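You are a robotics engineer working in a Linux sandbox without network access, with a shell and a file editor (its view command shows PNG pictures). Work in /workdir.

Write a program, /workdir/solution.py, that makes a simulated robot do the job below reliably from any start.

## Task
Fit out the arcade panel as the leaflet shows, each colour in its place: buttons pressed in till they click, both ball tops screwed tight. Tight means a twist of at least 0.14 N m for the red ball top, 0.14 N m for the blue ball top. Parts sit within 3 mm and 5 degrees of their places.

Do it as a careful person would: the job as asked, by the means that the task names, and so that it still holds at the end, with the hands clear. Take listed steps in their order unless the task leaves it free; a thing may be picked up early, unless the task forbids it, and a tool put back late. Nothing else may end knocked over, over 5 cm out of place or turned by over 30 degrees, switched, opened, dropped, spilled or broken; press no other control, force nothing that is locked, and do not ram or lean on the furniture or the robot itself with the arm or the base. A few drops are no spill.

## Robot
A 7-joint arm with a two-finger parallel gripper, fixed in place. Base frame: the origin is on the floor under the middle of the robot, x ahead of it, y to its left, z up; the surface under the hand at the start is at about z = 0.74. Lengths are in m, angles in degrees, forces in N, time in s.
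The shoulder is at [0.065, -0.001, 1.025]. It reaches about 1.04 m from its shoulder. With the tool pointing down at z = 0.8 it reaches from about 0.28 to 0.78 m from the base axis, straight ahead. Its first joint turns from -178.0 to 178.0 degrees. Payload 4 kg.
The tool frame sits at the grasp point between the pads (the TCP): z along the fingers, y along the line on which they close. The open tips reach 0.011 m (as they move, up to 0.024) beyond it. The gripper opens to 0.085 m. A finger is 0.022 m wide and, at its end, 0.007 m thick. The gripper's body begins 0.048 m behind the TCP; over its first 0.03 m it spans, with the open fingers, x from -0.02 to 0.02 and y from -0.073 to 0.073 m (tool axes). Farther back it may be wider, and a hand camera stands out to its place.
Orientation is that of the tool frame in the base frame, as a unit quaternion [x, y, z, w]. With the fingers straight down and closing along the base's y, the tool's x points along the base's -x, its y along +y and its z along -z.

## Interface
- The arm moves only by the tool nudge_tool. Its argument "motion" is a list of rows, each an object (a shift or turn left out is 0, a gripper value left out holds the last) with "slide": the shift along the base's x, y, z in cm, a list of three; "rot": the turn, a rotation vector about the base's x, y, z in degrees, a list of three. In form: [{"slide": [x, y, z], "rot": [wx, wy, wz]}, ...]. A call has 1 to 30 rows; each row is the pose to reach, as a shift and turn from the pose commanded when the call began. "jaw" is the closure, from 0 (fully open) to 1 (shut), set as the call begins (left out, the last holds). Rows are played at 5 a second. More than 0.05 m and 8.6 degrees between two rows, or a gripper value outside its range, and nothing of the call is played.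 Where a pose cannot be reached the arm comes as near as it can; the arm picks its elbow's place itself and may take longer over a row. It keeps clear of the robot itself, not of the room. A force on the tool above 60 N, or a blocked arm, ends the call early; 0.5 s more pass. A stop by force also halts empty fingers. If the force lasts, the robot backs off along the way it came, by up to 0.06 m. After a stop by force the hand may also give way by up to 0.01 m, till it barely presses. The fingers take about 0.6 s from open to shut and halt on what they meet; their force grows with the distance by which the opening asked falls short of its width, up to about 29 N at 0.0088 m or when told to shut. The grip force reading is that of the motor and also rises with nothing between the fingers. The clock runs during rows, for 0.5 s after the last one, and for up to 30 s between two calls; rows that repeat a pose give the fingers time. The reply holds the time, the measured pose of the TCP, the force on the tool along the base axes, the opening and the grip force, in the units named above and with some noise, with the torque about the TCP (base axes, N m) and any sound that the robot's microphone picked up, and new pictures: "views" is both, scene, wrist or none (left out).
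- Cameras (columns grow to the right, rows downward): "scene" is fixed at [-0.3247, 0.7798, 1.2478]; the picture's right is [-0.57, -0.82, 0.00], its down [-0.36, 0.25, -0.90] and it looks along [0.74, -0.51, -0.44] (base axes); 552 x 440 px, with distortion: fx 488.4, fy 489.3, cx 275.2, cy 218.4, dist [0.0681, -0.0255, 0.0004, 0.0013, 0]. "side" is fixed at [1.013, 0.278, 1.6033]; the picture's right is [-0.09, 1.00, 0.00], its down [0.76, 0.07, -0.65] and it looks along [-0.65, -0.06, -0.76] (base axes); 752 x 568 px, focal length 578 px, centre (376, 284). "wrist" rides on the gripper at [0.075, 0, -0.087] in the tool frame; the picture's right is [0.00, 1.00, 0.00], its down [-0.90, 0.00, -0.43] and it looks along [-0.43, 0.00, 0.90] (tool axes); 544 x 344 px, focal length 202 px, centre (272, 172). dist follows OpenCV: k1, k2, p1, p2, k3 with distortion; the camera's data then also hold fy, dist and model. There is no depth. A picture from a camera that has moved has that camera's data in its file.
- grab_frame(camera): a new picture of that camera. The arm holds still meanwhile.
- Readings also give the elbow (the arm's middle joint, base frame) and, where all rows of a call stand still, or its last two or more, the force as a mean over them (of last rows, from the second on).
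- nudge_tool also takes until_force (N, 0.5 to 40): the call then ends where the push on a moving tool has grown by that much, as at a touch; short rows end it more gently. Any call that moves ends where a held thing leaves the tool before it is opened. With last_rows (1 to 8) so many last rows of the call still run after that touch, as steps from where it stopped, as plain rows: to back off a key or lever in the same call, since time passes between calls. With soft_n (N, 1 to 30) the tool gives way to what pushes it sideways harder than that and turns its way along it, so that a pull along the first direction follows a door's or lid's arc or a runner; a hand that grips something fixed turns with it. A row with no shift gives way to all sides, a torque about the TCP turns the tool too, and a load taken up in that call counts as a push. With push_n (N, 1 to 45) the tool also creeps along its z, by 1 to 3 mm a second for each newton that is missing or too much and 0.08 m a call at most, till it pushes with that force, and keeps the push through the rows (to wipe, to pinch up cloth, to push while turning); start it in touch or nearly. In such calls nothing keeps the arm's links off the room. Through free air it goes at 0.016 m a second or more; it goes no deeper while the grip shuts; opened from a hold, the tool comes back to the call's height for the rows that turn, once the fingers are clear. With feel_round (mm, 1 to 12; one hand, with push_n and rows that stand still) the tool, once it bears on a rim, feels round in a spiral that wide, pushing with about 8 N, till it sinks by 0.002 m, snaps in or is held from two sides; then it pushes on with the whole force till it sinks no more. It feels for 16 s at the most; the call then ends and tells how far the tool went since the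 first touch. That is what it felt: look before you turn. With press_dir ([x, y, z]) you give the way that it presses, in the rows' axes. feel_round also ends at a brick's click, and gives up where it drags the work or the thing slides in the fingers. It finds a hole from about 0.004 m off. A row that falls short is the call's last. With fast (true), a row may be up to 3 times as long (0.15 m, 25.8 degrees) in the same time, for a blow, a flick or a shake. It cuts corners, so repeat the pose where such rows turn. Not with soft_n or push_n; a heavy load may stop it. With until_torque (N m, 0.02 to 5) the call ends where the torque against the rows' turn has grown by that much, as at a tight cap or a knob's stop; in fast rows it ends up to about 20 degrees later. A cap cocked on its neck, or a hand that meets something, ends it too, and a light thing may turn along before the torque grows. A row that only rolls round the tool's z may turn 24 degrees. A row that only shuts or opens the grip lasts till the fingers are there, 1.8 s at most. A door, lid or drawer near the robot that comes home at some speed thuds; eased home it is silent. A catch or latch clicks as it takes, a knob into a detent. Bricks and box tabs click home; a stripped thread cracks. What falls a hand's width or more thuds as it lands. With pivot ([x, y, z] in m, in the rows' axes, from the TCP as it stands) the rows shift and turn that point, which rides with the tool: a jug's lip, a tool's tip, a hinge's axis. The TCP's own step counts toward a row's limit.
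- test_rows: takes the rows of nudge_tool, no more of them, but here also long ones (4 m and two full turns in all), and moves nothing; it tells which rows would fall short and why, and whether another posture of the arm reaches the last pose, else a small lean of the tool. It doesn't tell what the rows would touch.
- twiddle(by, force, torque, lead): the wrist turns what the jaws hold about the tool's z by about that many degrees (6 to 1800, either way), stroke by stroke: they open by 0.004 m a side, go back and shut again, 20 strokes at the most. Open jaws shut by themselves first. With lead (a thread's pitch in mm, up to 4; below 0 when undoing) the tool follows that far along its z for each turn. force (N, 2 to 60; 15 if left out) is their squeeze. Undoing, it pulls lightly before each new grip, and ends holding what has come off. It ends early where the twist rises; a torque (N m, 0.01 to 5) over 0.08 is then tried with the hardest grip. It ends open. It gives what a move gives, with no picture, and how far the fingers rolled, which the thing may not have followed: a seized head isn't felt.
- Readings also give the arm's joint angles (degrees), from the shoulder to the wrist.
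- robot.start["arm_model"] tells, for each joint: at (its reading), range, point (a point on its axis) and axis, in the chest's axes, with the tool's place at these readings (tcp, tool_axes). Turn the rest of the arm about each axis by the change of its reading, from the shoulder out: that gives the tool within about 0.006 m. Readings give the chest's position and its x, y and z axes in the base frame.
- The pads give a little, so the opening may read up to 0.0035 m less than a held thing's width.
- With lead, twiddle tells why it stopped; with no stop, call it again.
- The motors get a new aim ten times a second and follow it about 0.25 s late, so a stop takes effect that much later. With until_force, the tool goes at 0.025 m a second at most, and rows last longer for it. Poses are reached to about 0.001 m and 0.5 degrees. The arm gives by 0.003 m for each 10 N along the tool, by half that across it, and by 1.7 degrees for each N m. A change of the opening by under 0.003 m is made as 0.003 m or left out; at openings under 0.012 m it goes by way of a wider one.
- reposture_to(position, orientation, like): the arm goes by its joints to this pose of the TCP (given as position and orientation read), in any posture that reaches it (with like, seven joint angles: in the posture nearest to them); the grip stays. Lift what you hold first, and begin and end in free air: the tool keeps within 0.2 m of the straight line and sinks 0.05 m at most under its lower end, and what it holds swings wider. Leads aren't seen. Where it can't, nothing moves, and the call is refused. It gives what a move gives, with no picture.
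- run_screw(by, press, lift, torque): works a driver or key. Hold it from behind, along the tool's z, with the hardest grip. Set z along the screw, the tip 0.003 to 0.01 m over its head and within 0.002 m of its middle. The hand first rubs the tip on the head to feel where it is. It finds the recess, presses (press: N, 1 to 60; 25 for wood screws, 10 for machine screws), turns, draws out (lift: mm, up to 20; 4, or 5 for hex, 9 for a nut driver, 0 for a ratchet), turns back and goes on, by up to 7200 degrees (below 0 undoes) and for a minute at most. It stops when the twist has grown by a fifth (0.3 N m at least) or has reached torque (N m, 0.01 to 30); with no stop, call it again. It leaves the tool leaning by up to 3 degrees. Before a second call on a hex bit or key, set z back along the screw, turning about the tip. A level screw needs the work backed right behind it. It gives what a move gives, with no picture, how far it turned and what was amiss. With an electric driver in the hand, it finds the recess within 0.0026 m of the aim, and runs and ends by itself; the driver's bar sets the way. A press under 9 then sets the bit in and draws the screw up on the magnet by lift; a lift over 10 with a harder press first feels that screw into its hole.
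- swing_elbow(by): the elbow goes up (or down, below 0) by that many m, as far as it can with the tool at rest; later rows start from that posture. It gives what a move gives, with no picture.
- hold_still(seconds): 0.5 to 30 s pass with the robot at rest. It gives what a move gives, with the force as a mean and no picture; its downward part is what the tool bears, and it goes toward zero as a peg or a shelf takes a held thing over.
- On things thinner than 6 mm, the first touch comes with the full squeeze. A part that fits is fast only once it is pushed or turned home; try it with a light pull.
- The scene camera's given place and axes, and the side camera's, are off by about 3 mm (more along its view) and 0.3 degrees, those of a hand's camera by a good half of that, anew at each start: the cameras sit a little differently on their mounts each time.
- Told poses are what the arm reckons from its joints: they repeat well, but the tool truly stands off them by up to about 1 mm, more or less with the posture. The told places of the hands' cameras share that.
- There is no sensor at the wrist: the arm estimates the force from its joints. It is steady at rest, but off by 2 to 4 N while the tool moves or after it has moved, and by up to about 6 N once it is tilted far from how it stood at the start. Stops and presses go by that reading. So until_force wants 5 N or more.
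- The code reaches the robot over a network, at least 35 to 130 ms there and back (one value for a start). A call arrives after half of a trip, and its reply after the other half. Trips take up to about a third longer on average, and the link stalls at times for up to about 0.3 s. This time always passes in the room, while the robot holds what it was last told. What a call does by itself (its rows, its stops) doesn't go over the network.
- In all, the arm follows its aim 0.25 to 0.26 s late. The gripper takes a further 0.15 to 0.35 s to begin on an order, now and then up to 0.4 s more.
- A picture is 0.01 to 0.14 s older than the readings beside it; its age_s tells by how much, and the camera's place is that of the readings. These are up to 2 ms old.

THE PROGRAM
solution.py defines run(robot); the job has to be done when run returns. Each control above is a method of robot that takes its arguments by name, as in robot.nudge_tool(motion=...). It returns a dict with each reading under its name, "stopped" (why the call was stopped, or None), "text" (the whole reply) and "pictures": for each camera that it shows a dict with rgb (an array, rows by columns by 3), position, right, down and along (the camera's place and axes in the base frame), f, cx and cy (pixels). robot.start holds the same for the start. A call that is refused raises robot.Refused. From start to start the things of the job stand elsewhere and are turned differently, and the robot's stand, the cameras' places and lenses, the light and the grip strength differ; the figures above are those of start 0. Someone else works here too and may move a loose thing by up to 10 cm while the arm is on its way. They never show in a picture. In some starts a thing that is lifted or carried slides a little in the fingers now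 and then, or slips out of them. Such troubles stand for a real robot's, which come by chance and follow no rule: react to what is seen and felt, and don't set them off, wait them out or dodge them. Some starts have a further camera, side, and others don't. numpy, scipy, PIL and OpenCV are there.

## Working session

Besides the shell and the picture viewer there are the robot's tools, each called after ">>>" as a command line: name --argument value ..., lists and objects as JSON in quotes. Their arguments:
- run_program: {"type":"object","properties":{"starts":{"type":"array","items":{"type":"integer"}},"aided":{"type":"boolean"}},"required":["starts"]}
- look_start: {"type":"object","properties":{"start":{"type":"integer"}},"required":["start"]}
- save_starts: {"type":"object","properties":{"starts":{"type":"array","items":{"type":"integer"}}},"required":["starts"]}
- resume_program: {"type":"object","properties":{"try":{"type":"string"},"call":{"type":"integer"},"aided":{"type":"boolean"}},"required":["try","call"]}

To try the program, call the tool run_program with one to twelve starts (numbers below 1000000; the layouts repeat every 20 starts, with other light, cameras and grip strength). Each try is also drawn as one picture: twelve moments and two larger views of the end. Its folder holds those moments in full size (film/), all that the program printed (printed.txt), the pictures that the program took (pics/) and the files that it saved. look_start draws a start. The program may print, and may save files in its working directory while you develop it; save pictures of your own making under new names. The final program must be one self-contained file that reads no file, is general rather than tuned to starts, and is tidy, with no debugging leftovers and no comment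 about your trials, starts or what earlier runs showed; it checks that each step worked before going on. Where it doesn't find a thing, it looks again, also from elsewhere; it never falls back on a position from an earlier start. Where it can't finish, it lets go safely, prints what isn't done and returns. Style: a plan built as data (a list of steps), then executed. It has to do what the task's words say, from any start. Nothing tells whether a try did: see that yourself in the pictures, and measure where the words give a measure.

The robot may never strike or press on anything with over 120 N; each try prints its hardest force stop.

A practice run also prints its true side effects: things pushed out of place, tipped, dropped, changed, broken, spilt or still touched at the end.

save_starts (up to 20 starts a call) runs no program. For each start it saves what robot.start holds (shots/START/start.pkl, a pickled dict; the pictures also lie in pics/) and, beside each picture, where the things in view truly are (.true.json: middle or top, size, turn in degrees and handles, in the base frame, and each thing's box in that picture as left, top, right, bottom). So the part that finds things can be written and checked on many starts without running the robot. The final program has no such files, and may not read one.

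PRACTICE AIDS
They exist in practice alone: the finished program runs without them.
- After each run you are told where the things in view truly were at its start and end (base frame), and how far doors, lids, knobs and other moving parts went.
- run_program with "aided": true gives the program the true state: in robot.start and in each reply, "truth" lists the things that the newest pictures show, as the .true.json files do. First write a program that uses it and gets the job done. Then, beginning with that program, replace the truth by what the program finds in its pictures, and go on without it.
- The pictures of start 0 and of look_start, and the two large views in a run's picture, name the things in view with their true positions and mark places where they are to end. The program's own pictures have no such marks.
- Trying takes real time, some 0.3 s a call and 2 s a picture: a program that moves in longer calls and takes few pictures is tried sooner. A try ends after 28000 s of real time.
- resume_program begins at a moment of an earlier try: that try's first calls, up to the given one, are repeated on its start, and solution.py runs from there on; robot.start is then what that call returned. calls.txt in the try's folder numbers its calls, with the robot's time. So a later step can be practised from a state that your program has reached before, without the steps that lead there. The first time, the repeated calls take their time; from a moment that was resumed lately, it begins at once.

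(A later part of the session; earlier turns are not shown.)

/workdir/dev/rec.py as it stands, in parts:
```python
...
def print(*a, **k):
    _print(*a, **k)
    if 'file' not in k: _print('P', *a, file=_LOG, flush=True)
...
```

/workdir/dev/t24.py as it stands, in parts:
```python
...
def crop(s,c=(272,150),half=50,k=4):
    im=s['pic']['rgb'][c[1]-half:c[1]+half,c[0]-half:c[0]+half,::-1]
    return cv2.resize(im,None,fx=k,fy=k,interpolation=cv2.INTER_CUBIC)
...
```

>>> run_program --starts '[2000,2101,2202,2303,2404,2505,2606,2707,2808,2909,3010,3111]'

```text
start 2000: the program ran to its end; ended at 863 s after 544 calls; force stops 0; side effects: none; picture: runs/019_start2000/film.png
truly, at the start (base frame, m): shaft sleeve middle [0.275, 0.316, 0.778], turned 45.0 degrees; dust disc middle [0.228, 0.362, 0.774], turned 45.0 degrees; shaft sleeve middle [0.401, 0.19, 0.778], turned 45.0 degrees; dust disc middle [0.447, 0.143, 0.774], turned 45.0 degrees; red arcade button middle [0.65, 0.141, 0.771], turned 45.0 degrees; yellow arcade button middle [0.551, 0.042, 0.771], turned 45.0 degrees; green arcade button middle [0.601, -0.007, 0.771], turned 45.0 degrees; blue arcade button middle [0.338, 0.253, 0.771], turned 45.0 degrees; white arcade button middle [0.65, 0.042, 0.771], turned 45.0 degrees; purple arcade button middle [0.077, 0.516, 0.771], turned 45.0 degrees; green arcade button middle [0.176, 0.615, 0.771], turned 45.0 degrees; white arcade button middle [0.176, 0.516, 0.771], turned 45.0 degrees; red arcade button middle [0.127, 0.565, 0.771], turned 45.0 degrees; yellow arcade button middle [0.127, 0.466, 0.771], turned 45.0 degrees; purple arcade button middle [0.7, 0.092, 0.771], turned 45.0 degrees; blue arcade button middle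 [0.601, 0.092, 0.771], turned 45.0 degrees
truly, at the end (base frame, m): shaft sleeve middle [0.302, 0.493, 0.842], turned 44.0 degrees; dust disc middle [0.302, 0.493, 0.828], turned 90.0 degrees; shaft sleeve middle [0.472, 0.324, 0.842], turned 45.0 degrees; dust disc middle [0.473, 0.324, 0.828], turned 45.0 degrees; red arcade button middle [0.595, 0.229, 0.823], turned 29.0 degrees; yellow arcade button middle [0.502, 0.254, 0.823], turned 45.0 degrees; green arcade button middle [0.531, 0.284, 0.823], turned 45.0 degrees; blue arcade button middle [0.332, 0.424, 0.823], turned 45.0 degrees; white arcade button middle [0.57, 0.263, 0.823], turned 0.0 degrees; purple arcade button middle [0.396, 0.369, 0.823], turned 80.0 degrees; green arcade button middle [0.425, 0.398, 0.823], turned 93.0 degrees; white arcade button middle [0.37, 0.403, 0.823], turned 59.0 degrees; red arcade button middle [0.362, 0.454, 0.823], turned 45.0 degrees; yellow arcade button middle [0.4, 0.432, 0.823], turned 0.0 degrees; purple arcade button middle [0.54, 0.233, 0.823], turned 15.0 degrees; blue arcade button middle [0.565, 0.199, 0.823], turned 57.0 degrees
green button at player 1 back 3: the part is no longer where it was
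the ball top resists a twist of 0.73 N m
the ball top resists a twist of 0.64 N m
wall 1224 cpu 79

start 2101: the program ran to its end; ended at 853 s after 521 calls; force stops 0; side effects: none; picture: runs/019_start2101/film.png
truly, at the start (base frame, m): shaft sleeve middle [0.275, 0.316, 0.778], turned 45.0 degrees; dust disc middle [0.228, 0.362, 0.774], turned 45.0 degrees; shaft sleeve middle [0.401, 0.19, 0.778], turned 45.0 degrees; dust disc middle [0.447, 0.143, 0.774], turned 45.0 degrees; red arcade button middle [0.65, 0.141, 0.771], turned 45.0 degrees; yellow arcade button middle [0.551, 0.042, 0.771], turned 45.0 degrees; green arcade button middle [0.601, -0.008, 0.771], turned 45.0 degrees; blue arcade button middle [0.338, 0.253, 0.771], turned 45.0 degrees; white arcade button middle [0.65, 0.042, 0.771], turned 45.0 degrees; purple arcade button middle [0.078, 0.516, 0.771], turned 45.0 degrees; green arcade button middle [0.177, 0.615, 0.771], turned 45.0 degrees; white arcade button middle [0.177, 0.516, 0.771], turned 45.0 degrees; red arcade button middle [0.127, 0.565, 0.771], turned 45.0 degrees; yellow arcade button middle [0.127, 0.466, 0.771], turned 45.0 degrees; purple arcade button middle [0.7, 0.091, 0.771], turned 45.0 degrees; blue arcade button middle [0.601, 0.091, 0.771], turned 45.0 degrees
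truly, at the end (base frame, m): shaft sleeve middle [0.303, 0.493, 0.842], turned 46.0 degrees; dust disc middle [0.303, 0.493, 0.828], turned 0.0 degrees; shaft sleeve middle [0.472, 0.323, 0.842], turned 45.0 degrees; dust disc middle [0.472, 0.323, 0.828], turned 45.0 degrees; red arcade button middle [0.362, 0.454, 0.823], turned -11.0 degrees; yellow arcade button middle [0.502, 0.254, 0.823], turned 45.0 degrees; green arcade button middle [0.532, 0.284, 0.823], turned 45.0 degrees; blue arcade button middle [0.332, 0.424, 0.823], turned 45.0 degrees; white arcade button middle [0.57, 0.263, 0.823], turned 0.0 degrees; purple arcade button middle [0.396, 0.369, 0.823], turned 76.0 degrees; green arcade button middle [0.425, 0.398, 0.823], turned 105.0 degrees; white arcade button middle [0.37, 0.403, 0.823], turned 60.0 degrees; red arcade button middle [0.595, 0.229, 0.823], turned 105.0 degrees; yellow arcade button middle [0.4, 0.432, 0.823], turned 0.0 degrees; purple arcade button middle [0.54, 0.233, 0.823], turned 15.0 degrees; blue arcade button middle [0.565, 0.199, 0.823], turned 55.0 degrees
the ball top resists a twist of 0.49 N m
the ball top resists a twist of 0.52 N m
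wall 1245 cpu 77

start 2202: the program ran to its end; ended at 902 s after 544 calls; force stops 0; side effects: none; picture: runs/019_start2202/film.png
truly, at the start (base frame, m): shaft sleeve middle [0.275, 0.316, 0.778], turned 45.0 degrees; dust disc middle [0.228, 0.362, 0.774], turned 45.0 degrees; shaft sleeve middle [0.401, 0.19, 0.778], turned 45.0 degrees; dust disc middle [0.447, 0.143, 0.774], turned 45.0 degrees; red arcade button middle [0.65, 0.141, 0.771], turned 45.0 degrees; yellow arcade button middle [0.551, 0.042, 0.771], turned 45.0 degrees; green arcade button middle [0.601, -0.008, 0.771], turned 45.0 degrees; blue arcade button middle [0.338, 0.253, 0.771], turned 45.0 degrees; white arcade button middle [0.65, 0.042, 0.771], turned 45.0 degrees; purple arcade button middle [0.078, 0.516, 0.771], turned 45.0 degrees; green arcade button middle [0.177, 0.615, 0.771], turned 45.0 degrees; white arcade button middle [0.177, 0.516, 0.771], turned 45.0 degrees; red arcade button middle [0.127, 0.565, 0.771], turned 45.0 degrees; yellow arcade button middle [0.127, 0.466, 0.771], turned 45.0 degrees; purple arcade button middle [0.7, 0.091, 0.771], turned 45.0 degrees; blue arcade button middle [0.601, 0.091, 0.771], turned 45.0 degrees
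truly, at the end (base frame, m): shaft sleeve middle [0.302, 0.494, 0.842], turned 45.0 degrees; dust disc middle [0.302, 0.494, 0.828], turned 45.0 degrees; shaft sleeve middle [0.472, 0.324, 0.842], turned 45.0 degrees; dust disc middle [0.472, 0.323, 0.828], turned 45.0 degrees; red arcade button middle [0.595, 0.229, 0.823], turned 49.0 degrees; yellow arcade button middle [0.502, 0.254, 0.823], turned 45.0 degrees; green arcade button middle [0.531, 0.284, 0.823], turned 45.0 degrees; blue arcade button middle [0.332, 0.424, 0.823], turned -1.0 degrees; white arcade button middle [0.57, 0.263, 0.823], turned -1.0 degrees; purple arcade button middle [0.396, 0.369, 0.823], turned 79.0 degrees; green arcade button middle [0.425, 0.399, 0.823], turned 105.0 degrees; white arcade button middle [0.37, 0.403, 0.823], turned 60.0 degrees; red arcade button middle [0.362, 0.454, 0.823], turned 45.0 degrees; yellow arcade button middle [0.4, 0.432, 0.823], turned 0.0 degrees; purple arcade button middle [0.54, 0.233, 0.823], turned 15.0 degrees; blue arcade button middle [0.565, 0.199, 0.823], turned 56.0 degrees
blue button at player 1 front 1: the part is no longer where it was
the ball top resists a twist of 0.54 N m
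the ball top resists a twist of 0.50 N m
wall 1302 cpu 83

start 2303: the program ran to its end; ended at 831 s after 521 calls; force stops 0; side effects: none; picture: runs/019_start2303/film.png
truly, at the start (base frame, m): shaft sleeve middle [0.275, 0.316, 0.778], turned 45.0 degrees; dust disc middle [0.228, 0.362, 0.774], turned 45.0 degrees; shaft sleeve middle [0.401, 0.19, 0.778], turned 45.0 degrees; dust disc middle [0.447, 0.143, 0.774], turned 45.0 degrees; red arcade button middle [0.65, 0.141, 0.771], turned 45.0 degrees; yellow arcade button middle [0.551, 0.042, 0.771], turned 45.0 degrees; green arcade button middle [0.601, -0.008, 0.771], turned 45.0 degrees; blue arcade button middle [0.338, 0.253, 0.771], turned 45.0 degrees; white arcade button middle [0.65, 0.042, 0.771], turned 45.0 degrees; purple arcade button middle [0.078, 0.516, 0.771], turned 45.0 degrees; green arcade button middle [0.177, 0.615, 0.771], turned 45.0 degrees; white arcade button middle [0.177, 0.516, 0.771], turned 45.0 degrees; red arcade button middle [0.127, 0.565, 0.771], turned 45.0 degrees; yellow arcade button middle [0.127, 0.466, 0.771], turned 45.0 degrees; purple arcade button middle [0.7, 0.091, 0.771], turned 45.0 degrees; blue arcade button middle [0.601, 0.091, 0.771], turned 45.0 degrees
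truly, at the end (base frame, m): shaft sleeve middle [0.303, 0.494, 0.842], turned 44.0 degrees; dust disc middle [0.303, 0.494, 0.828], turned 90.0 degrees; shaft sleeve middle [0.472, 0.324, 0.842], turned 45.0 degrees; dust disc middle [0.472, 0.324, 0.828], turned 45.0 degrees; red arcade button middle [0.595, 0.229, 0.823], turned 50.0 degrees; yellow arcade button middle [0.502, 0.254, 0.823], turned 45.0 degrees; green arcade button middle [0.531, 0.284, 0.823], turned 45.0 degrees; blue arcade button middle [0.332, 0.424, 0.823], turned 45.0 degrees; white arcade button middle [0.57, 0.263, 0.823], turned 0.0 degrees; purple arcade button middle [0.396, 0.369, 0.823], turned 75.0 degrees; green arcade button middle [0.425, 0.399, 0.823], turned 105.0 degrees; white arcade button middle [0.37, 0.403, 0.823], turned 57.0 degrees; red arcade button middle [0.362, 0.454, 0.823], turned 45.0 degrees; yellow arcade button middle [0.4, 0.433, 0.823], turned 0.0 degrees; purple arcade button middle [0.54, 0.233, 0.823], turned 15.0 degrees; blue arcade button middle [0.565, 0.199, 0.823], turned 55.0 degrees
the ball top resists a twist of 0.53 N m
the ball top resists a twist of 0.51 N m
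wall 1225 cpu 77

start 2404: the program ran to its end; ended at 830 s after 506 calls; force stops 0; side effects: none; picture: runs/019_start2404/film.png
truly, at the start (base frame, m): shaft sleeve middle [0.275, 0.316, 0.778], turned 45.0 degrees; dust disc middle [0.228, 0.362, 0.774], turned 45.0 degrees; shaft sleeve middle [0.401, 0.19, 0.778], turned 45.0 degrees; dust disc middle [0.447, 0.143, 0.774], turned 45.0 degrees; red arcade button middle [0.65, 0.141, 0.771], turned 45.0 degrees; yellow arcade button middle [0.551, 0.042, 0.771], turned 45.0 degrees; green arcade button middle [0.601, -0.007, 0.771], turned 45.0 degrees; blue arcade button middle [0.338, 0.253, 0.771], turned 45.0 degrees; white arcade button middle [0.65, 0.042, 0.771], turned 45.0 degrees; purple arcade button middle [0.077, 0.516, 0.771], turned 45.0 degrees; green arcade button middle [0.176, 0.615, 0.771], turned 45.0 degrees; white arcade button middle [0.176, 0.516, 0.771], turned 45.0 degrees; red arcade button middle [0.127, 0.565, 0.771], turned 45.0 degrees; yellow arcade button middle [0.127, 0.466, 0.771], turned 45.0 degrees; purple arcade button middle [0.7, 0.092, 0.771], turned 45.0 degrees; blue arcade button middle [0.601, 0.092, 0.771], turned 45.0 degrees
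truly, at the end (base frame, m): shaft sleeve middle [0.302, 0.493, 0.842], turned 45.0 degrees; dust disc middle [0.302, 0.493, 0.828], turned 75.0 degrees; shaft sleeve middle [0.472, 0.324, 0.842], turned 45.0 degrees; dust disc middle [0.473, 0.324, 0.828], turned 45.0 degrees; red arcade button middle [0.595, 0.229, 0.823], turned 29.0 degrees; yellow arcade button middle [0.502, 0.254, 0.823], turned 45.0 degrees; green arcade button middle [0.531, 0.284, 0.823], turned 45.0 degrees; blue arcade button middle [0.332, 0.424, 0.823], turned 45.0 degrees; white arcade button middle [0.57, 0.263, 0.823], turned 0.0 degrees; purple arcade button middle [0.396, 0.369, 0.823], turned 76.0 degrees; green arcade button middle [0.425, 0.399, 0.823], turned 105.0 degrees; white arcade button middle [0.37, 0.403, 0.823], turned 59.0 degrees; red arcade button middle [0.362, 0.454, 0.823], turned 45.0 degrees; yellow arcade button middle [0.4, 0.433, 0.823], turned 0.0 degrees; purple arcade button middle [0.54, 0.233, 0.823], turned 14.0 degrees; blue arcade button middle [0.565, 0.199, 0.823], turned 55.0 degrees
the ball top resists a twist of 0.43 N m
the ball top resists a twist of 0.35 N m
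wall 1240 cpu 75

start 2505: the program ran to its end; ended at 854 s after 525 calls; force stops 0; side effects: none; picture: runs/019_start2505/film.png
truly, at the start (base frame, m): shaft sleeve middle [0.275, 0.316, 0.778], turned 45.0 degrees; dust disc middle [0.228, 0.362, 0.774], turned 45.0 degrees; shaft sleeve middle [0.401, 0.19, 0.778], turned 45.0 degrees; dust disc middle [0.447, 0.143, 0.774], turned 45.0 degrees; red arcade button middle [0.65, 0.141, 0.771], turned 45.0 degrees; yellow arcade button middle [0.551, 0.042, 0.771], turned 45.0 degrees; green arcade button middle [0.601, -0.008, 0.771], turned 45.0 degrees; blue arcade button middle [0.338, 0.253, 0.771], turned 45.0 degrees; white arcade button middle [0.65, 0.042, 0.771], turned 45.0 degrees; purple arcade button middle [0.078, 0.516, 0.771], turned 45.0 degrees; green arcade button middle [0.177, 0.615, 0.771], turned 45.0 degrees; white arcade button middle [0.177, 0.516, 0.771], turned 45.0 degrees; red arcade button middle [0.127, 0.565, 0.771], turned 45.0 degrees; yellow arcade button middle [0.127, 0.466, 0.771], turned 45.0 degrees; purple arcade button middle [0.7, 0.091, 0.771], turned 45.0 degrees; blue arcade button middle [0.601, 0.091, 0.771], turned 45.0 degrees
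truly, at the end (base frame, m): shaft sleeve middle [0.303, 0.493, 0.842], turned 45.0 degrees; dust disc middle [0.303, 0.494, 0.828], turned 45.0 degrees; shaft sleeve middle [0.472, 0.324, 0.842], turned 45.0 degrees; dust disc middle [0.472, 0.324, 0.828], turned 45.0 degrees; red arcade button middle [0.595, 0.229, 0.823], turned 49.0 degrees; yellow arcade button middle [0.502, 0.254, 0.823], turned 45.0 degrees; green arcade button middle [0.531, 0.284, 0.823], turned 34.0 degrees; blue arcade button middle [0.332, 0.424, 0.823], turned 34.0 degrees; white arcade button middle [0.57, 0.263, 0.823], turned 10.0 degrees; purple arcade button middle [0.396, 0.369, 0.823], turned 76.0 degrees; green arcade button middle [0.425, 0.398, 0.823], turned 103.0 degrees; white arcade button middle [0.37, 0.403, 0.823], turned 60.0 degrees; red arcade button middle [0.362, 0.454, 0.823], turned 45.0 degrees; yellow arcade button middle [0.4, 0.432, 0.823], turned 0.0 degrees; purple arcade button middle [0.54, 0.233, 0.823], turned 4.0 degrees; blue arcade button middle [0.565, 0.199, 0.823], turned 57.0 degrees
the ball top resists a twist of 0.71 N m
the ball top resists a twist of 0.64 N m
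wall 1258 cpu 79

start 2606: the program ran to its end; ended at 833 s after 505 calls; force stops 0; side effects: none; picture: runs/019_start2606/film.png
truly, at the start (base frame, m): shaft sleeve middle [0.275, 0.316, 0.778], turned 45.0 degrees; dust disc middle [0.228, 0.362, 0.774], turned 45.0 degrees; shaft sleeve middle [0.401, 0.19, 0.778], turned 45.0 degrees; dust disc middle [0.447, 0.143, 0.774], turned 45.0 degrees; yellow arcade button middle [0.551, 0.042, 0.771], turned 45.0 degrees; green arcade button middle [0.601, -0.007, 0.771], turned 45.0 degrees; blue arcade button middle [0.338, 0.253, 0.771], turned 45.0 degrees; white arcade button middle [0.65, 0.042, 0.771], turned 45.0 degrees; purple arcade button middle [0.077, 0.516, 0.771], turned 45.0 degrees; green arcade button middle [0.176, 0.615, 0.771], turned 45.0 degrees; white arcade button middle [0.176, 0.516, 0.771], turned 45.0 degrees; red arcade button middle [0.127, 0.565, 0.771], turned 45.0 degrees; yellow arcade button middle [0.127, 0.466, 0.771], turned 45.0 degrees; purple arcade button middle [0.7, 0.092, 0.771], turned 45.0 degrees; blue arcade button middle [0.601, 0.092, 0.771], turned 45.0 degrees; orange arcade button middle [0.226, 0.565, 0.771], turned 45.0 degrees
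truly, at the end (base frame, m): shaft sleeve middle [0.302, 0.493, 0.842], turned 45.0 degrees; dust disc middle [0.302, 0.493, 0.828], turned 0.0 degrees; shaft sleeve middle [0.472, 0.324, 0.842], turned 45.0 degrees; dust disc middle [0.472, 0.324, 0.828], turned 45.0 degrees; red arcade button middle [0.595, 0.229, 0.823], turned 26.0 degrees; yellow arcade button middle [0.502, 0.254, 0.823], turned 45.0 degrees; green arcade button middle [0.531, 0.284, 0.823], turned 45.0 degrees; blue arcade button middle [0.332, 0.424, 0.823], turned 45.0 degrees; white arcade button middle [0.57, 0.263, 0.823], turned 0.0 degrees; purple arcade button middle [0.396, 0.369, 0.823], turned 75.0 degrees; green arcade button middle [0.425, 0.399, 0.823], turned 104.0 degrees; white arcade button middle [0.37, 0.403, 0.823], turned 60.0 degrees; red arcade button middle [0.362, 0.454, 0.823], turned 43.0 degrees; yellow arcade button middle [0.4, 0.432, 0.823], turned 0.0 degrees; purple arcade button middle [0.54, 0.233, 0.823], turned 12.0 degrees; blue arcade button middle [0.565, 0.199, 0.823], turned 56.0 degrees
the ball top resists a twist of 0.40 N m
the ball top resists a twist of 0.41 N m
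wall 1173 cpu 73

start 2707: the program ran to its end; ended at 904 s after 553 calls; force stops 0; side effects: none; picture: runs/019_start2707/film.png
truly, at the start (base frame, m): shaft sleeve middle [0.275, 0.316, 0.778], turned 45.0 degrees; dust disc middle [0.228, 0.362, 0.774], turned 45.0 degrees; shaft sleeve middle [0.401, 0.19, 0.778], turned 45.0 degrees; dust disc middle [0.447, 0.143, 0.774], turned 45.0 degrees; red arcade button middle [0.65, 0.141, 0.771], turned 45.0 degrees; yellow arcade button middle [0.551, 0.042, 0.771], turned 45.0 degrees; green arcade button middle [0.601, -0.008, 0.771], turned 45.0 degrees; blue arcade button middle [0.338, 0.253, 0.771], turned 45.0 degrees; white arcade button middle [0.65, 0.042, 0.771], turned 45.0 degrees; purple arcade button middle [0.078, 0.516, 0.771], turned 45.0 degrees; green arcade button middle [0.177, 0.615, 0.771], turned 45.0 degrees; white arcade button middle [0.177, 0.516, 0.771], turned 45.0 degrees; red arcade button middle [0.127, 0.565, 0.771], turned 45.0 degrees; yellow arcade button middle [0.127, 0.466, 0.771], turned 45.0 degrees; purple arcade button middle [0.7, 0.091, 0.771], turned 45.0 degrees; blue arcade button middle [0.601, 0.091, 0.771], turned 45.0 degrees
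truly, at the end (base frame, m): shaft sleeve middle [0.303, 0.494, 0.842], turned 44.0 degrees; dust disc middle [0.303, 0.493, 0.828], turned 90.0 degrees; shaft sleeve middle [0.472, 0.324, 0.842], turned 45.0 degrees; dust disc middle [0.473, 0.324, 0.828], turned 45.0 degrees; red arcade button middle [0.595, 0.229, 0.823], turned 8.0 degrees; yellow arcade button middle [0.502, 0.254, 0.823], turned 45.0 degrees; green arcade button middle [0.532, 0.284, 0.823], turned 45.0 degrees; blue arcade button middle [0.332, 0.424, 0.823], turned 45.0 degrees; white arcade button middle [0.57, 0.263, 0.823], turned 0.0 degrees; purple arcade button middle [0.396, 0.369, 0.823], turned 76.0 degrees; green arcade button middle [0.426, 0.398, 0.823], turned 105.0 degrees; white arcade button middle [0.37, 0.403, 0.823], turned 60.0 degrees; red arcade button middle [0.362, 0.454, 0.823], turned 11.0 degrees; yellow arcade button middle [0.4, 0.432, 0.823], turned 0.0 degrees; purple arcade button middle [0.54, 0.233, 0.823], turned 15.0 degrees; blue arcade button middle [0.565, 0.199, 0.823], turned 56.0 degrees
red button at player 1 back 1: the part is no longer where it was
the ball top resists a twist of 0.44 N m
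the ball top resists a twist of 0.48 N m
wall 1285 cpu 83

start 2808: the program ran to its end; ended at 863 s after 526 calls; force stops 0; side effects: none; picture: runs/019_start2808/film.png
truly, at the start (base frame, m): shaft sleeve middle [0.275, 0.316, 0.778], turned 45.0 degrees; dust disc middle [0.228, 0.362, 0.774], turned 45.0 degrees; shaft sleeve middle [0.401, 0.19, 0.778], turned 45.0 degrees; dust disc middle [0.447, 0.143, 0.774], turned 45.0 degrees; red arcade button middle [0.65, 0.141, 0.771], turned 45.0 degrees; yellow arcade button middle [0.551, 0.042, 0.771], turned 45.0 degrees; green arcade button middle [0.601, -0.007, 0.771], turned 45.0 degrees; blue arcade button middle [0.338, 0.253, 0.771], turned 45.0 degrees; white arcade button middle [0.65, 0.042, 0.771], turned 45.0 degrees; purple arcade button middle [0.077, 0.516, 0.771], turned 45.0 degrees; green arcade button middle [0.176, 0.615, 0.771], turned 45.0 degrees; white arcade button middle [0.176, 0.516, 0.771], turned 45.0 degrees; red arcade button middle [0.127, 0.565, 0.771], turned 45.0 degrees; yellow arcade button middle [0.127, 0.466, 0.771], turned 45.0 degrees; purple arcade button middle [0.7, 0.092, 0.771], turned 45.0 degrees; blue arcade button middle [0.601, 0.092, 0.771], turned 45.0 degrees
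truly, at the end (base frame, m): shaft sleeve middle [0.303, 0.493, 0.842], turned 45.0 degrees; dust disc middle [0.303, 0.494, 0.828], turned 45.0 degrees; shaft sleeve middle [0.472, 0.323, 0.842], turned 45.0 degrees; dust disc middle [0.473, 0.323, 0.828], turned 45.0 degrees; red arcade button middle [0.595, 0.229, 0.823], turned 60.0 degrees; yellow arcade button middle [0.502, 0.254, 0.823], turned 47.0 degrees; green arcade button middle [0.532, 0.284, 0.823], turned 45.0 degrees; blue arcade button middle [0.332, 0.424, 0.823], turned 45.0 degrees; white arcade button middle [0.57, 0.263, 0.823], turned 0.0 degrees; purple arcade button middle [0.396, 0.369, 0.823], turned 75.0 degrees; green arcade button middle [0.426, 0.398, 0.823], turned 105.0 degrees; white arcade button middle [0.37, 0.403, 0.823], turned 60.0 degrees; red arcade button middle [0.362, 0.454, 0.823], turned 45.0 degrees; yellow arcade button middle [0.4, 0.432, 0.823], turned 0.0 degrees; purple arcade button middle [0.54, 0.233, 0.823], turned 14.0 degrees; blue arcade button middle [0.565, 0.199, 0.823], turned 56.0 degrees
the ball top resists a twist of 0.61 N m
the ball top resists a twist of 0.62 N m
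wall 1218 cpu 76

start 2909: the program ran to its end; ended at 876 s after 552 calls; force stops 0; side effects: none; picture: runs/019_start2909/film.png
truly, at the start (base frame, m): shaft sleeve middle [0.275, 0.316, 0.778], turned 45.0 degrees; dust disc middle [0.228, 0.362, 0.774], turned 45.0 degrees; shaft sleeve middle [0.401, 0.19, 0.778], turned 45.0 degrees; dust disc middle [0.447, 0.143, 0.774], turned 45.0 degrees; red arcade button middle [0.65, 0.141, 0.771], turned 45.0 degrees; yellow arcade button middle [0.551, 0.042, 0.771], turned 45.0 degrees; green arcade button middle [0.601, -0.008, 0.771], turned 45.0 degrees; blue arcade button middle [0.338, 0.253, 0.771], turned 45.0 degrees; white arcade button middle [0.65, 0.042, 0.771], turned 45.0 degrees; purple arcade button middle [0.078, 0.516, 0.771], turned 45.0 degrees; green arcade button middle [0.177, 0.615, 0.771], turned 45.0 degrees; white arcade button middle [0.177, 0.516, 0.771], turned 45.0 degrees; red arcade button middle [0.127, 0.565, 0.771], turned 45.0 degrees; yellow arcade button middle [0.127, 0.466, 0.771], turned 45.0 degrees; purple arcade button middle [0.7, 0.091, 0.771], turned 45.0 degrees; blue arcade button middle [0.601, 0.091, 0.771], turned 45.0 degrees
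truly, at the end (base frame, m): shaft sleeve middle [0.303, 0.494, 0.842], turned 45.0 degrees; dust disc middle [0.303, 0.493, 0.828], turned 1.0 degrees; shaft sleeve middle [0.472, 0.323, 0.842], turned 45.0 degrees; dust disc middle [0.473, 0.324, 0.828], turned 45.0 degrees; red arcade button middle [0.595, 0.229, 0.823], turned 51.0 degrees; yellow arcade button middle [0.502, 0.254, 0.823], turned 11.0 degrees; green arcade button middle [0.532, 0.284, 0.823], turned 36.0 degrees; blue arcade button middle [0.332, 0.424, 0.823], turned 45.0 degrees; white arcade button middle [0.57, 0.263, 0.823], turned 0.0 degrees; purple arcade button middle [0.396, 0.369, 0.823], turned 75.0 degrees; green arcade button middle [0.426, 0.399, 0.823], turned 104.0 degrees; white arcade button middle [0.371, 0.403, 0.823], turned 60.0 degrees; red arcade button middle [0.362, 0.454, 0.823], turned 45.0 degrees; yellow arcade button middle [0.4, 0.432, 0.823], turned 0.0 degrees; purple arcade button middle [0.54, 0.233, 0.823], turned 14.0 degrees; blue arcade button middle [0.566, 0.199, 0.823], turned 56.0 degrees
yellow button at player 2 front 1: the part is no longer where it was
the ball top resists a twist of 0.55 N m
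the ball top resists a twist of 0.56 N m
wall 1268 cpu 80

start 3010: the program ran to its end; ended at 852 s after 554 calls; force stops 0; side effects: none; picture: runs/019_start3010/film.png
truly, at the start (base frame, m): shaft sleeve middle [0.275, 0.316, 0.778], turned 45.0 degrees; dust disc middle [0.228, 0.362, 0.774], turned 45.0 degrees; shaft sleeve middle [0.401, 0.19, 0.778], turned 45.0 degrees; dust disc middle [0.447, 0.143, 0.774], turned 45.0 degrees; red arcade button middle [0.65, 0.141, 0.771], turned 45.0 degrees; yellow arcade button middle [0.551, 0.042, 0.771], turned 45.0 degrees; green arcade button middle [0.601, -0.008, 0.771], turned 45.0 degrees; blue arcade button middle [0.338, 0.253, 0.771], turned 45.0 degrees; white arcade button middle [0.65, 0.042, 0.771], turned 45.0 degrees; purple arcade button middle [0.078, 0.516, 0.771], turned 45.0 degrees; green arcade button middle [0.177, 0.615, 0.771], turned 45.0 degrees; white arcade button middle [0.177, 0.516, 0.771], turned 45.0 degrees; red arcade button middle [0.127, 0.565, 0.771], turned 45.0 degrees; yellow arcade button middle [0.127, 0.466, 0.771], turned 45.0 degrees; purple arcade button middle [0.7, 0.091, 0.771], turned 45.0 degrees; blue arcade button middle [0.601, 0.091, 0.771], turned 45.0 degrees
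truly, at the end (base frame, m): shaft sleeve middle [0.303, 0.493, 0.842], turned 45.0 degrees; dust disc middle [0.303, 0.493, 0.828], turned 0.0 degrees; shaft sleeve middle [0.472, 0.323, 0.842], turned 45.0 degrees; dust disc middle [0.472, 0.323, 0.828], turned 45.0 degrees; red arcade button middle [0.595, 0.229, 0.823], turned 50.0 degrees; yellow arcade button middle [0.502, 0.254, 0.823], turned 45.0 degrees; green arcade button middle [0.531, 0.284, 0.823], turned 45.0 degrees; blue arcade button middle [0.332, 0.424, 0.823], turned 45.0 degrees; white arcade button middle [0.57, 0.262, 0.823], turned -1.0 degrees; purple arcade button middle [0.396, 0.369, 0.823], turned 77.0 degrees; green arcade button middle [0.425, 0.398, 0.823], turned 105.0 degrees; white arcade button middle [0.37, 0.403, 0.823], turned 60.0 degrees; red arcade button middle [0.362, 0.454, 0.823], turned 44.0 degrees; yellow arcade button middle [0.4, 0.432, 0.823], turned 0.0 degrees; purple arcade button middle [0.54, 0.233, 0.823], turned 15.0 degrees; blue arcade button middle [0.565, 0.199, 0.823], turned 55.0 degrees
the ball top resists a twist of 0.57 N m
the ball top resists a twist of 0.02 N m
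the ball top resists a twist of 0.35 N m
wall 1265 cpu 81

start 3111: the program ran to its end; ended at 860 s after 526 calls; force stops 0; side effects: none; picture: runs/019_start3111/film.png
truly, at the start (base frame, m): shaft sleeve middle [0.275, 0.316, 0.778], turned 45.0 degrees; dust disc middle [0.228, 0.362, 0.774], turned 45.0 degrees; shaft sleeve middle [0.401, 0.19, 0.778], turned 45.0 degrees; dust disc middle [0.447, 0.143, 0.774], turned 45.0 degrees; red arcade button middle [0.65, 0.141, 0.771], turned 45.0 degrees; yellow arcade button middle [0.551, 0.042, 0.771], turned 45.0 degrees; green arcade button middle [0.601, -0.008, 0.771], turned 45.0 degrees; blue arcade button middle [0.338, 0.253, 0.771], turned 45.0 degrees; white arcade button middle [0.65, 0.042, 0.771], turned 45.0 degrees; purple arcade button middle [0.078, 0.516, 0.771], turned 45.0 degrees; green arcade button middle [0.177, 0.615, 0.771], turned 45.0 degrees; white arcade button middle [0.177, 0.516, 0.771], turned 45.0 degrees; red arcade button middle [0.127, 0.565, 0.771], turned 45.0 degrees; yellow arcade button middle [0.127, 0.466, 0.771], turned 45.0 degrees; purple arcade button middle [0.7, 0.091, 0.771], turned 45.0 degrees; blue arcade button middle [0.601, 0.091, 0.771], turned 45.0 degrees
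truly, at the end (base frame, m): shaft sleeve middle [0.303, 0.493, 0.842], turned 45.0 degrees; dust disc middle [0.303, 0.494, 0.828], turned 0.0 degrees; shaft sleeve middle [0.472, 0.323, 0.842], turned 45.0 degrees; dust disc middle [0.472, 0.323, 0.828], turned 45.0 degrees; red arcade button middle [0.595, 0.229, 0.823], turned 48.0 degrees; yellow arcade button middle [0.502, 0.254, 0.823], turned 45.0 degrees; green arcade button middle [0.532, 0.284, 0.823], turned 45.0 degrees; blue arcade button middle [0.332, 0.424, 0.823], turned 45.0 degrees; white arcade button middle [0.57, 0.263, 0.823], turned 0.0 degrees; purple arcade button middle [0.396, 0.369, 0.823], turned 75.0 degrees; green arcade button middle [0.425, 0.398, 0.823], turned 105.0 degrees; white arcade button middle [0.37, 0.403, 0.823], turned 60.0 degrees; red arcade button middle [0.362, 0.454, 0.823], turned 45.0 degrees; yellow arcade button middle [0.4, 0.432, 0.823], turned 0.0 degrees; purple arcade button middle [0.54, 0.233, 0.823], turned 14.0 degrees; blue arcade button middle [0.565, 0.199, 0.823], turned 56.0 degrees
the ball top resists a twist of 0.59 N m
the ball top resists a twist of 0.55 N m
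wall 1248 cpu 77
```

```bash
cd /workdir; ls runs/019_start2000/film; python3 -c "
from PIL import Image
im=Image.open('runs/019_start2000/film.png'); print(im.size)
import glob
for f in sorted(glob.glob('runs/019_start2000/film/*'))[-3:]:
    try: print(f, Image.open(f).size)
    except Exception as e: print(f,e)
"
```

```text
00_0s.png
01_41s.png
02_76s.png
03_101s.png
04_149s.png
05_210s.png
06_289s.png
07_401s.png
08_555s.png
09_654s.png
10_769s.png
11_863s.png
(1280, 1000)
runs/019_start2000/film/09_654s.png (640, 400)
runs/019_start2000/film/10_769s.png (640, 400)
runs/019_start2000/film/11_863s.png (640, 400)
```

View /workdir/runs/019_start3010/film.png

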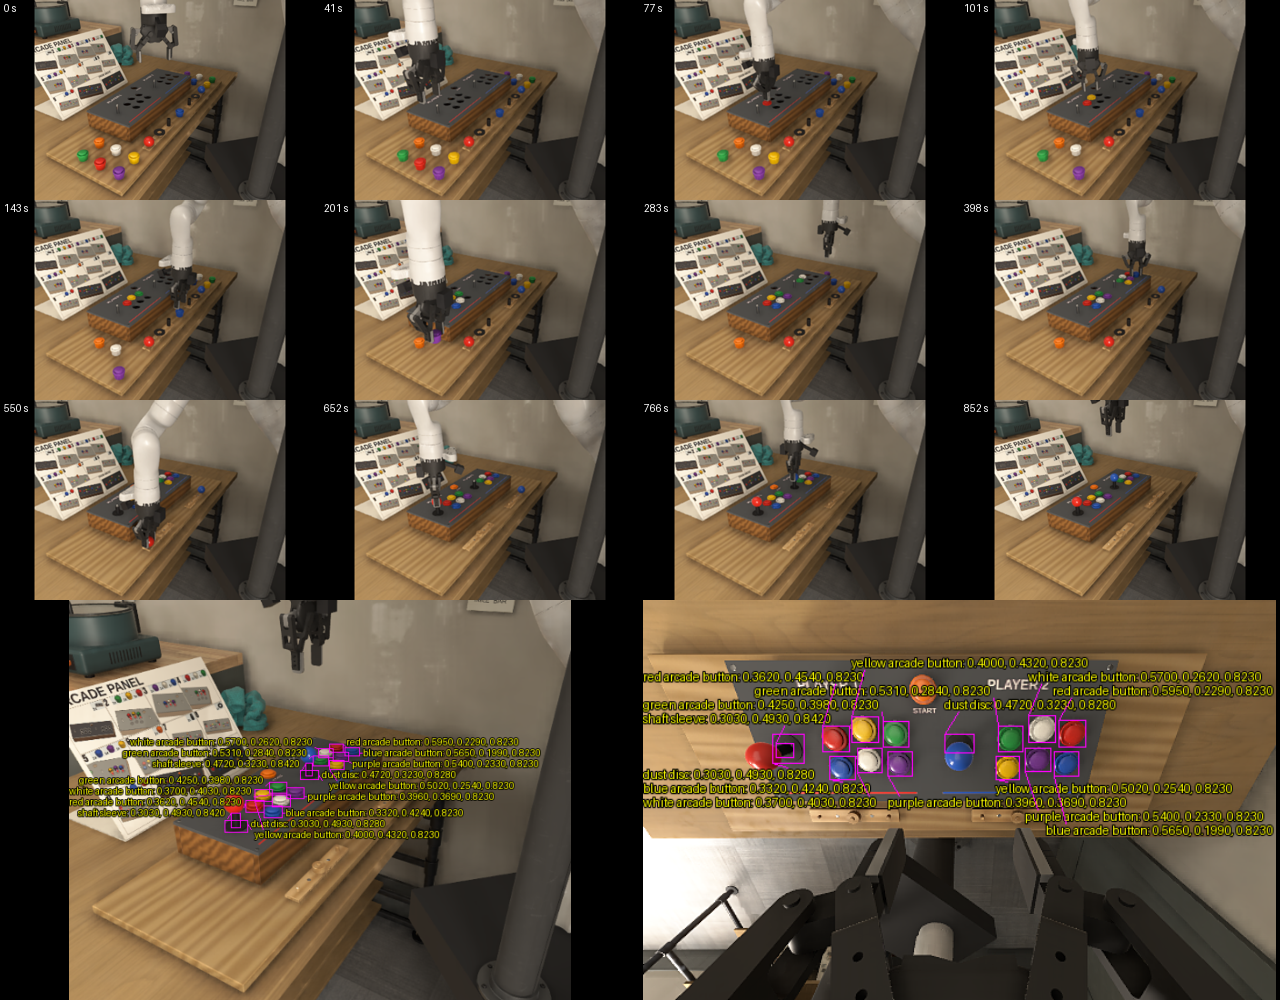

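```bash
cd /workdir; cat > dev/ends.py <<'EOF'
import sys,glob
from PIL import Image, ImageDraw
runs=sorted(glob.glob(f'/workdir/runs/{sys.argv[1]}_*'))
W,H=420,250
out=Image.new('RGB',(W*3,H*((len(runs)+2)//3)))
for i,r in enumerate(runs):
    im=Image.open(r+'/film.png').crop((640,600,1280,980)).resize((W,H),Image.LANCZOS)
    ImageDraw.Draw(im).text((2,H-12),r.split('/')[-1],fill=(255,255,255))
    out.paste(im,(i%3*W,i//3*H))
out.save('/workdir/pics/ends.png')
EOF
python3 dev/ends.py 019
grep -A200 "T lowered blue ball" runs/019_start3010/log.txt | grep -vE "^T|picture" | awk '{print}' | cut -c1-120 | head -75
```

```text
c475 nudge t699.2 [ 45.  144.8 136.4] y-135 o34.8 F [-1.3, 0.1, 1.6] Tz 0.09 j3 7   
c476 nudge t702.3 [ 45.  144.8 136.1] y59 o34.8 F [-0.6, 0.6, 3.2] Tz 0.22 j3 50   
c477 nudge t703.7 [ 44.7 145.4 135.8] y60 o34.8 F [0.2, 0.6, -0.7] Tz 0.22 j3 50 {'until_force': 7} stopped in row 4: th
c478 nudge t705.0 [ 44.7 145.4 135.8] y60 o49.9 F [0.1, 0.6, -0.4] Tz 0.22 j3 50 {'jaw': 0.4117647058823529}  
c479 nudge t705.7 [ 44.8 145.5 135.8] y60 o49.9 F [0.2, 0.6, -0.5] Tz 0.22 j3 50 {'jaw': 0.4117647058823529}  
c480 nudge t706.7 [ 44.7 144.4 135.4] y60 o49.9 F [1.2, 0.2, -0.7] Tz 0.01 j3 50   
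c481 nudge t712.0 [ 44.1 143.4 135.2] y10 o49.9 F [-1.0, 0.7, -0.1] Tz 0.03 j3 -35   
c482 nudge t713.6 [ 44.3 144.  135.6] y10 o33.9 F [-0.3, 0.8, 0.1] Tz 0.07 j3 -35 {'jaw': 0.6505882352941177}  
c483 nudge t719.0 [ 45.1 144.  135. ] y59 o33.9 F [1.7, -0.4, 0.5] Tz -0.05 j3 44   
c484 nudge t720.1 [ 44.8 143.9 135.3] y60 o49.6 F [-0.3, 0.1, 1.1] Tz -0.04 j3 44 {'jaw': 0.4117647058823529}  
c485 nudge t721.0 [ 44.7 143.8 133.9] y60 o49.6 F [-0.2, 0.5, 1.5] Tz -0.05 j3 44   
c486 nudge t726.6 [ 44.8 144.2 134. ] y10 o49.6 F [-0.3, 0.5, -0.5] Tz 0.16 j3 -38   
c487 nudge t728.1 [ 44.7 144.2 134.4] y10 o34.5 F [-0.4, 0.5, -0.6] Tz 0.18 j3 -38 {'jaw': 0.6505882352941177}  
c488 nudge t734.2 [ 45.  144.2 133.6] y59 o34.5 F [-0.9, 2.2, -2.6] Tz 0.2 j3 42   
c489 nudge t736.1 [ 45.  144.  134.5] y59 o49.9 F [-0.9, 1.7, -0.4] Tz 0.22 j3 42 {'jaw': 0.4117647058823529}  
c490 nudge t737.0 [ 45.  144.  133.6] y59 o49.9 F [-0.9, 1.5, -0.8] Tz 0.17 j3 42   
c491 nudge t742.4 [ 44.3 144.7 134.1] y10 o49.9 F [1.0, 0.9, 0.0] Tz 0.23 j3 -37   
c492 nudge t744.0 [ 44.6 144.5 134. ] y10 o34.8 F [0.9, 1.3, 0.0] Tz 0.18 j3 -37 {'jaw': 0.6505882352941177}  
c493 nudge t750.1 [ 44.8 144.2 133.2] y59 o34.8 F [1.4, 2.1, -1.0] Tz 0.07 j3 41   
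c494 nudge t752.0 [ 44.8 144.2 134.1] y59 o50.5 F [0.5, 2.2, 0.5] Tz 0.15 j3 41 {'jaw': 0.4117647058823529}  
c495 nudge t752.9 [ 45.  144.2 132.9] y59 o50.5 F [0.3, 2.5, 0.2] Tz 0.12 j3 41   
c496 nudge t758.3 [ 45.2 143.9 132.7] y10 o50.5 F [0.2, 1.4, -0.7] Tz 0.1 j3 -38   
c497 nudge t760.3 [ 45.  144.2 133. ] y10 o33.9 F [-0.5, 1.1, -0.6] Tz 0.06 j3 -38 {'jaw': 0.6505882352941177}  
c498 nudge t766.5 [ 44.9 144.3 132.1] y60 o33.9 F [0.3, 0.4, -1.7] Tz 0.03 j3 41   
c499 nudge t768.5 [ 44.8 144.4 132.9] y60 o49.6 F [-0.4, 0.9, 0.4] Tz 0.28 j3 41 {'jaw': 0.4117647058823529}  
c500 nudge t769.5 [ 44.8 144.2 131.9] y60 o49.6 F [-1.2, 1.2, 0.3] Tz 0.17 j3 41   
c501 nudge t775.0 [ 44.9 143.9 132.1] y10 o49.6 F [-2.0, 2.1, 0.1] Tz -0.04 j3 -38   
c502 nudge t776.5 [ 44.7 144.1 132.4] y10 o34.5 F [-1.4, 2.5, -0.2] Tz -0.05 j3 -38 {'jaw': 0.6505882352941177}  
c503 nudge t782.7 [ 44.9 144.2 131.5] y59 o34.5 F [0.3, 1.4, -1.9] Tz 0.01 j3 42   
c504 nudge t784.6 [ 44.8 144.2 131.8] y59 o49.9 F [0.0, 1.0, -1.8] Tz 0.1 j3 42 {'jaw': 0.4117647058823529}  
c505 nudge t785.5 [ 44.9 144.5 130.4] y59 o49.9 F [-0.3, 1.0, -0.7] Tz 0.14 j3 42   
c506 nudge t790.9 [ 45.  144.5 130.7] y10 o49.9 F [-0.3, 0.5, -0.5] Tz 0.07 j3 -38   
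c507 nudge t792.4 [ 45.  144.7 130.9] y10 o34.8 F [0.1, 0.7, -0.2] Tz 0.23 j3 -38 {'jaw': 0.6505882352941177}  
c508 nudge t798.5 [ 44.9 144.7 130. ] y59 o34.8 F [0.5, 0.0, -3.4] Tz 0.25 j3 42   
c509 nudge t800.4 [ 44.8 144.3 130.6] y59 o50.5 F [-0.1, -0.2, -1.1] Tz 0.17 j3 42 {'jaw': 0.4117647058823529}  
c510 nudge t801.4 [ 44.9 144.5 130.1] y59 o50.5 F [-0.1, 0.2, -0.9] Tz 0.17 j3 42   
c511 nudge t805.5 [ 44.3 143.5 129.6] y-70 o50.5 F [-0.3, 1.7, -1.6] Tz 0.15 j3 -22   
c512 nudge t807.0 [ 44.4 144.4 131.1] y-70 o34.5 F [0.0, 1.3, 0.7] Tz 0.09 j3 -22 {'jaw': 0.6505882352941177}  
c513 nudge t809.9 [ 44.5 144.5 130.6] y-221 o34.5 F [0.0, 0.1, 0.9] Tz 0.12 j3 18   
c514 nudge t811.0 [ 44.5 144.3 130.6] y-221 o49.9 F [-0.3, 0.0, 0.8] Tz 0.1 j3 18 {'jaw': 0.4117647058823529}  
c515 nudge t812.0 [ 44.5 144.5 130.6] y-221 o49.9 F [-0.2, -0.1, 0.8] Tz 0.11 j3 18   
c516 nudge t814.3 [ 44.5 143.9 130.3] y-105 o49.9 F [-1.7, 0.6, 0.3] Tz 0.06 j3 -13   
c517 nudge t815.0 [ 44.  144.  130.4] y-107 o49.9 F [-0.2, 1.0, -0.6] Tz 0.06 j3 -12   
c518 nudge t815.8 [ 44.2 143.9 130.3] y-110 o49.9 F [-0.3, 1.5, -0.1] Tz 0.17 j3 -12   
c519 nudge t816.5 [ 44.5 143.9 130.3] y-112 o49.9 F [-0.9, 1.0, -0.8] Tz 0.13 j3 -11   
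c520 nudge t817.2 [ 44.3 143.9 130.2] y-115 o49.9 F [-0.8, 1.5, -0.1] Tz 0.14 j3 -10   
c521 nudge t818.0 [ 44.3 143.9 130.2] y-117 o49.9 F [-0.8, 1.2, -0.1] Tz 0.21 j3 -10   
c522 nudge t818.7 [ 44.4 143.8 130. ] y-120 o49.9 F [-0.4, 1.4, 0.2] Tz 0.22 j3 -9   
c523 nudge t820.6 [ 44.8 144.  130.5] y-120 o34.8 F [1.1, 0.5, 0.7] Tz 0.21 j3 -9 {'jaw': 1.0}  
c524 nudge t821.3 [ 44.8 144.  130.5] y-122 o34.8 F [0.9, 0.9, 0.2] Tz 0.21 j3 -8   
c525 nudge t822.1 [ 44.8 144.  130.5] y-125 o34.8 F [-0.5, 1.5, 0.5] Tz 0.15 j3 -8   
c526 nudge t822.8 [ 44.8 144.  130.4] y-127 o34.8 F [-0.1, 0.4, 0.4] Tz 0.23 j3 -7   
c527 nudge t823.5 [ 44.7 144.  130.4] y-130 o34.8 F [-0.4, 0.4, -0.3] Tz 0.12 j3 -7   
c528 nudge t824.3 [ 44.7 144.  130.4] y-133 o34.8 F [-0.7, 1.0, -1.1] Tz 0.13 j3 -6   
c529 nudge t825.0 [ 44.7 144.  130.4] y-135 o34.8 F [-0.3, 2.0, -1.0] Tz 0.23 j3 -5   
c530 nudge t826.4 [ 44.7 144.  130.4] y-135 o49.9 F [-0.3, 1.9, -1.0] Tz 0.22 j3 -5 {'jaw': 0.4117647058823529}  
P the ball top resists a twist of 0.02 N m
c531 nudge t827.9 [ 44.5 144.7 130.2] y-70 o49.9 F [-0.6, 2.2, -0.2] Tz 0.1 j3 -21   
c532 nudge t829.4 [ 44.5 144.8 130.3] y-70 o34.5 F [-0.5, 1.9, -0.4] Tz 0.15 j3 -21 {'jaw': 0.6505882352941177}  
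c533 nudge t832.3 [ 44.1 144.6 130.1] y-220 o34.8 F [0.3, 0.4, -0.4] Tz 0.27 j3 17   
c534 nudge t833.4 [ 44.5 143.5 129.9] y-220 o49.9 F [-0.3, 0.3, 0.1] Tz 0.11 j3 17 {'jaw': 0.4117647058823529}  
c535 nudge t834.4 [ 44.4 143.5 129.9] y-220 o49.9 F [-0.3, 0.3, 0.2] Tz 0.12 j3 17   
c536 nudge t836.7 [ 44.  143.5 129.8] y-105 o49.9 F [-1.0, 1.4, -0.1] Tz 0.09 j3 -12   
c537 nudge t837.5 [ 44.8 143.7 130.2] y-108 o49.9 F [-0.4, 1.8, -0.2] Tz 0.09 j3 -11   
c538 nudge t838.2 [ 44.2 144.7 130.6] y-110 o49.9 F [-0.4, 0.7, 0.1] Tz 0.25 j3 -10   
c539 nudge t838.9 [ 44.3 144.3 130.2] y-112 o49.9 F [-0.1, 0.4, 0.5] Tz 0.17 j3 -10   
c540 nudge t839.7 [ 44.5 144.3 130.4] y-115 o49.9 F [0.3, 0.4, 0.4] Tz 0.07 j3 -9   
c541 nudge t840.4 [ 44.6 144.3 130.4] y-117 o49.9 F [0.8, 0.4, 0.5] Tz 0.09 j3 -9   
c542 nudge t841.2 [ 44.7 144.2 130.3] y-120 o49.9 F [0.9, 0.9, 1.5] Tz 0.11 j3 -8   
c543 nudge t842.5 [ 44.8 144.3 130.6] y-120 o34.5 F [1.0, 0.8, 1.6] Tz 0.12 j3 -8 {'jaw': 1.0}  
c544 nudge t843.2 [ 44.7 144.4 130.6] y-121 o34.8 F [1.0, 0.6, 1.5] Tz 0.69 j3 -8   
c545 nudge t844.0 [ 44.7 144.5 130.6] y-124 o34.8 F [1.3, 0.5, 1.2] Tz 0.59 j3 -7   
c546 nudge t844.7 [ 44.6 144.7 130.6] y-127 o34.8 F [1.9, 0.6, 0.7] Tz 0.45 j3 -6   
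c547 nudge t845.5 [ 44.7 144.7 130.5] y-129 o34.8 F [-0.4, 0.5, 0.2] Tz 0.38 j3 -6   
c548 nudge t846.2 [ 44.7 144.8 130.5] y-132 o34.5 F [0.1, -0.4, 0.6] Tz 0.45 j3 -5   
```

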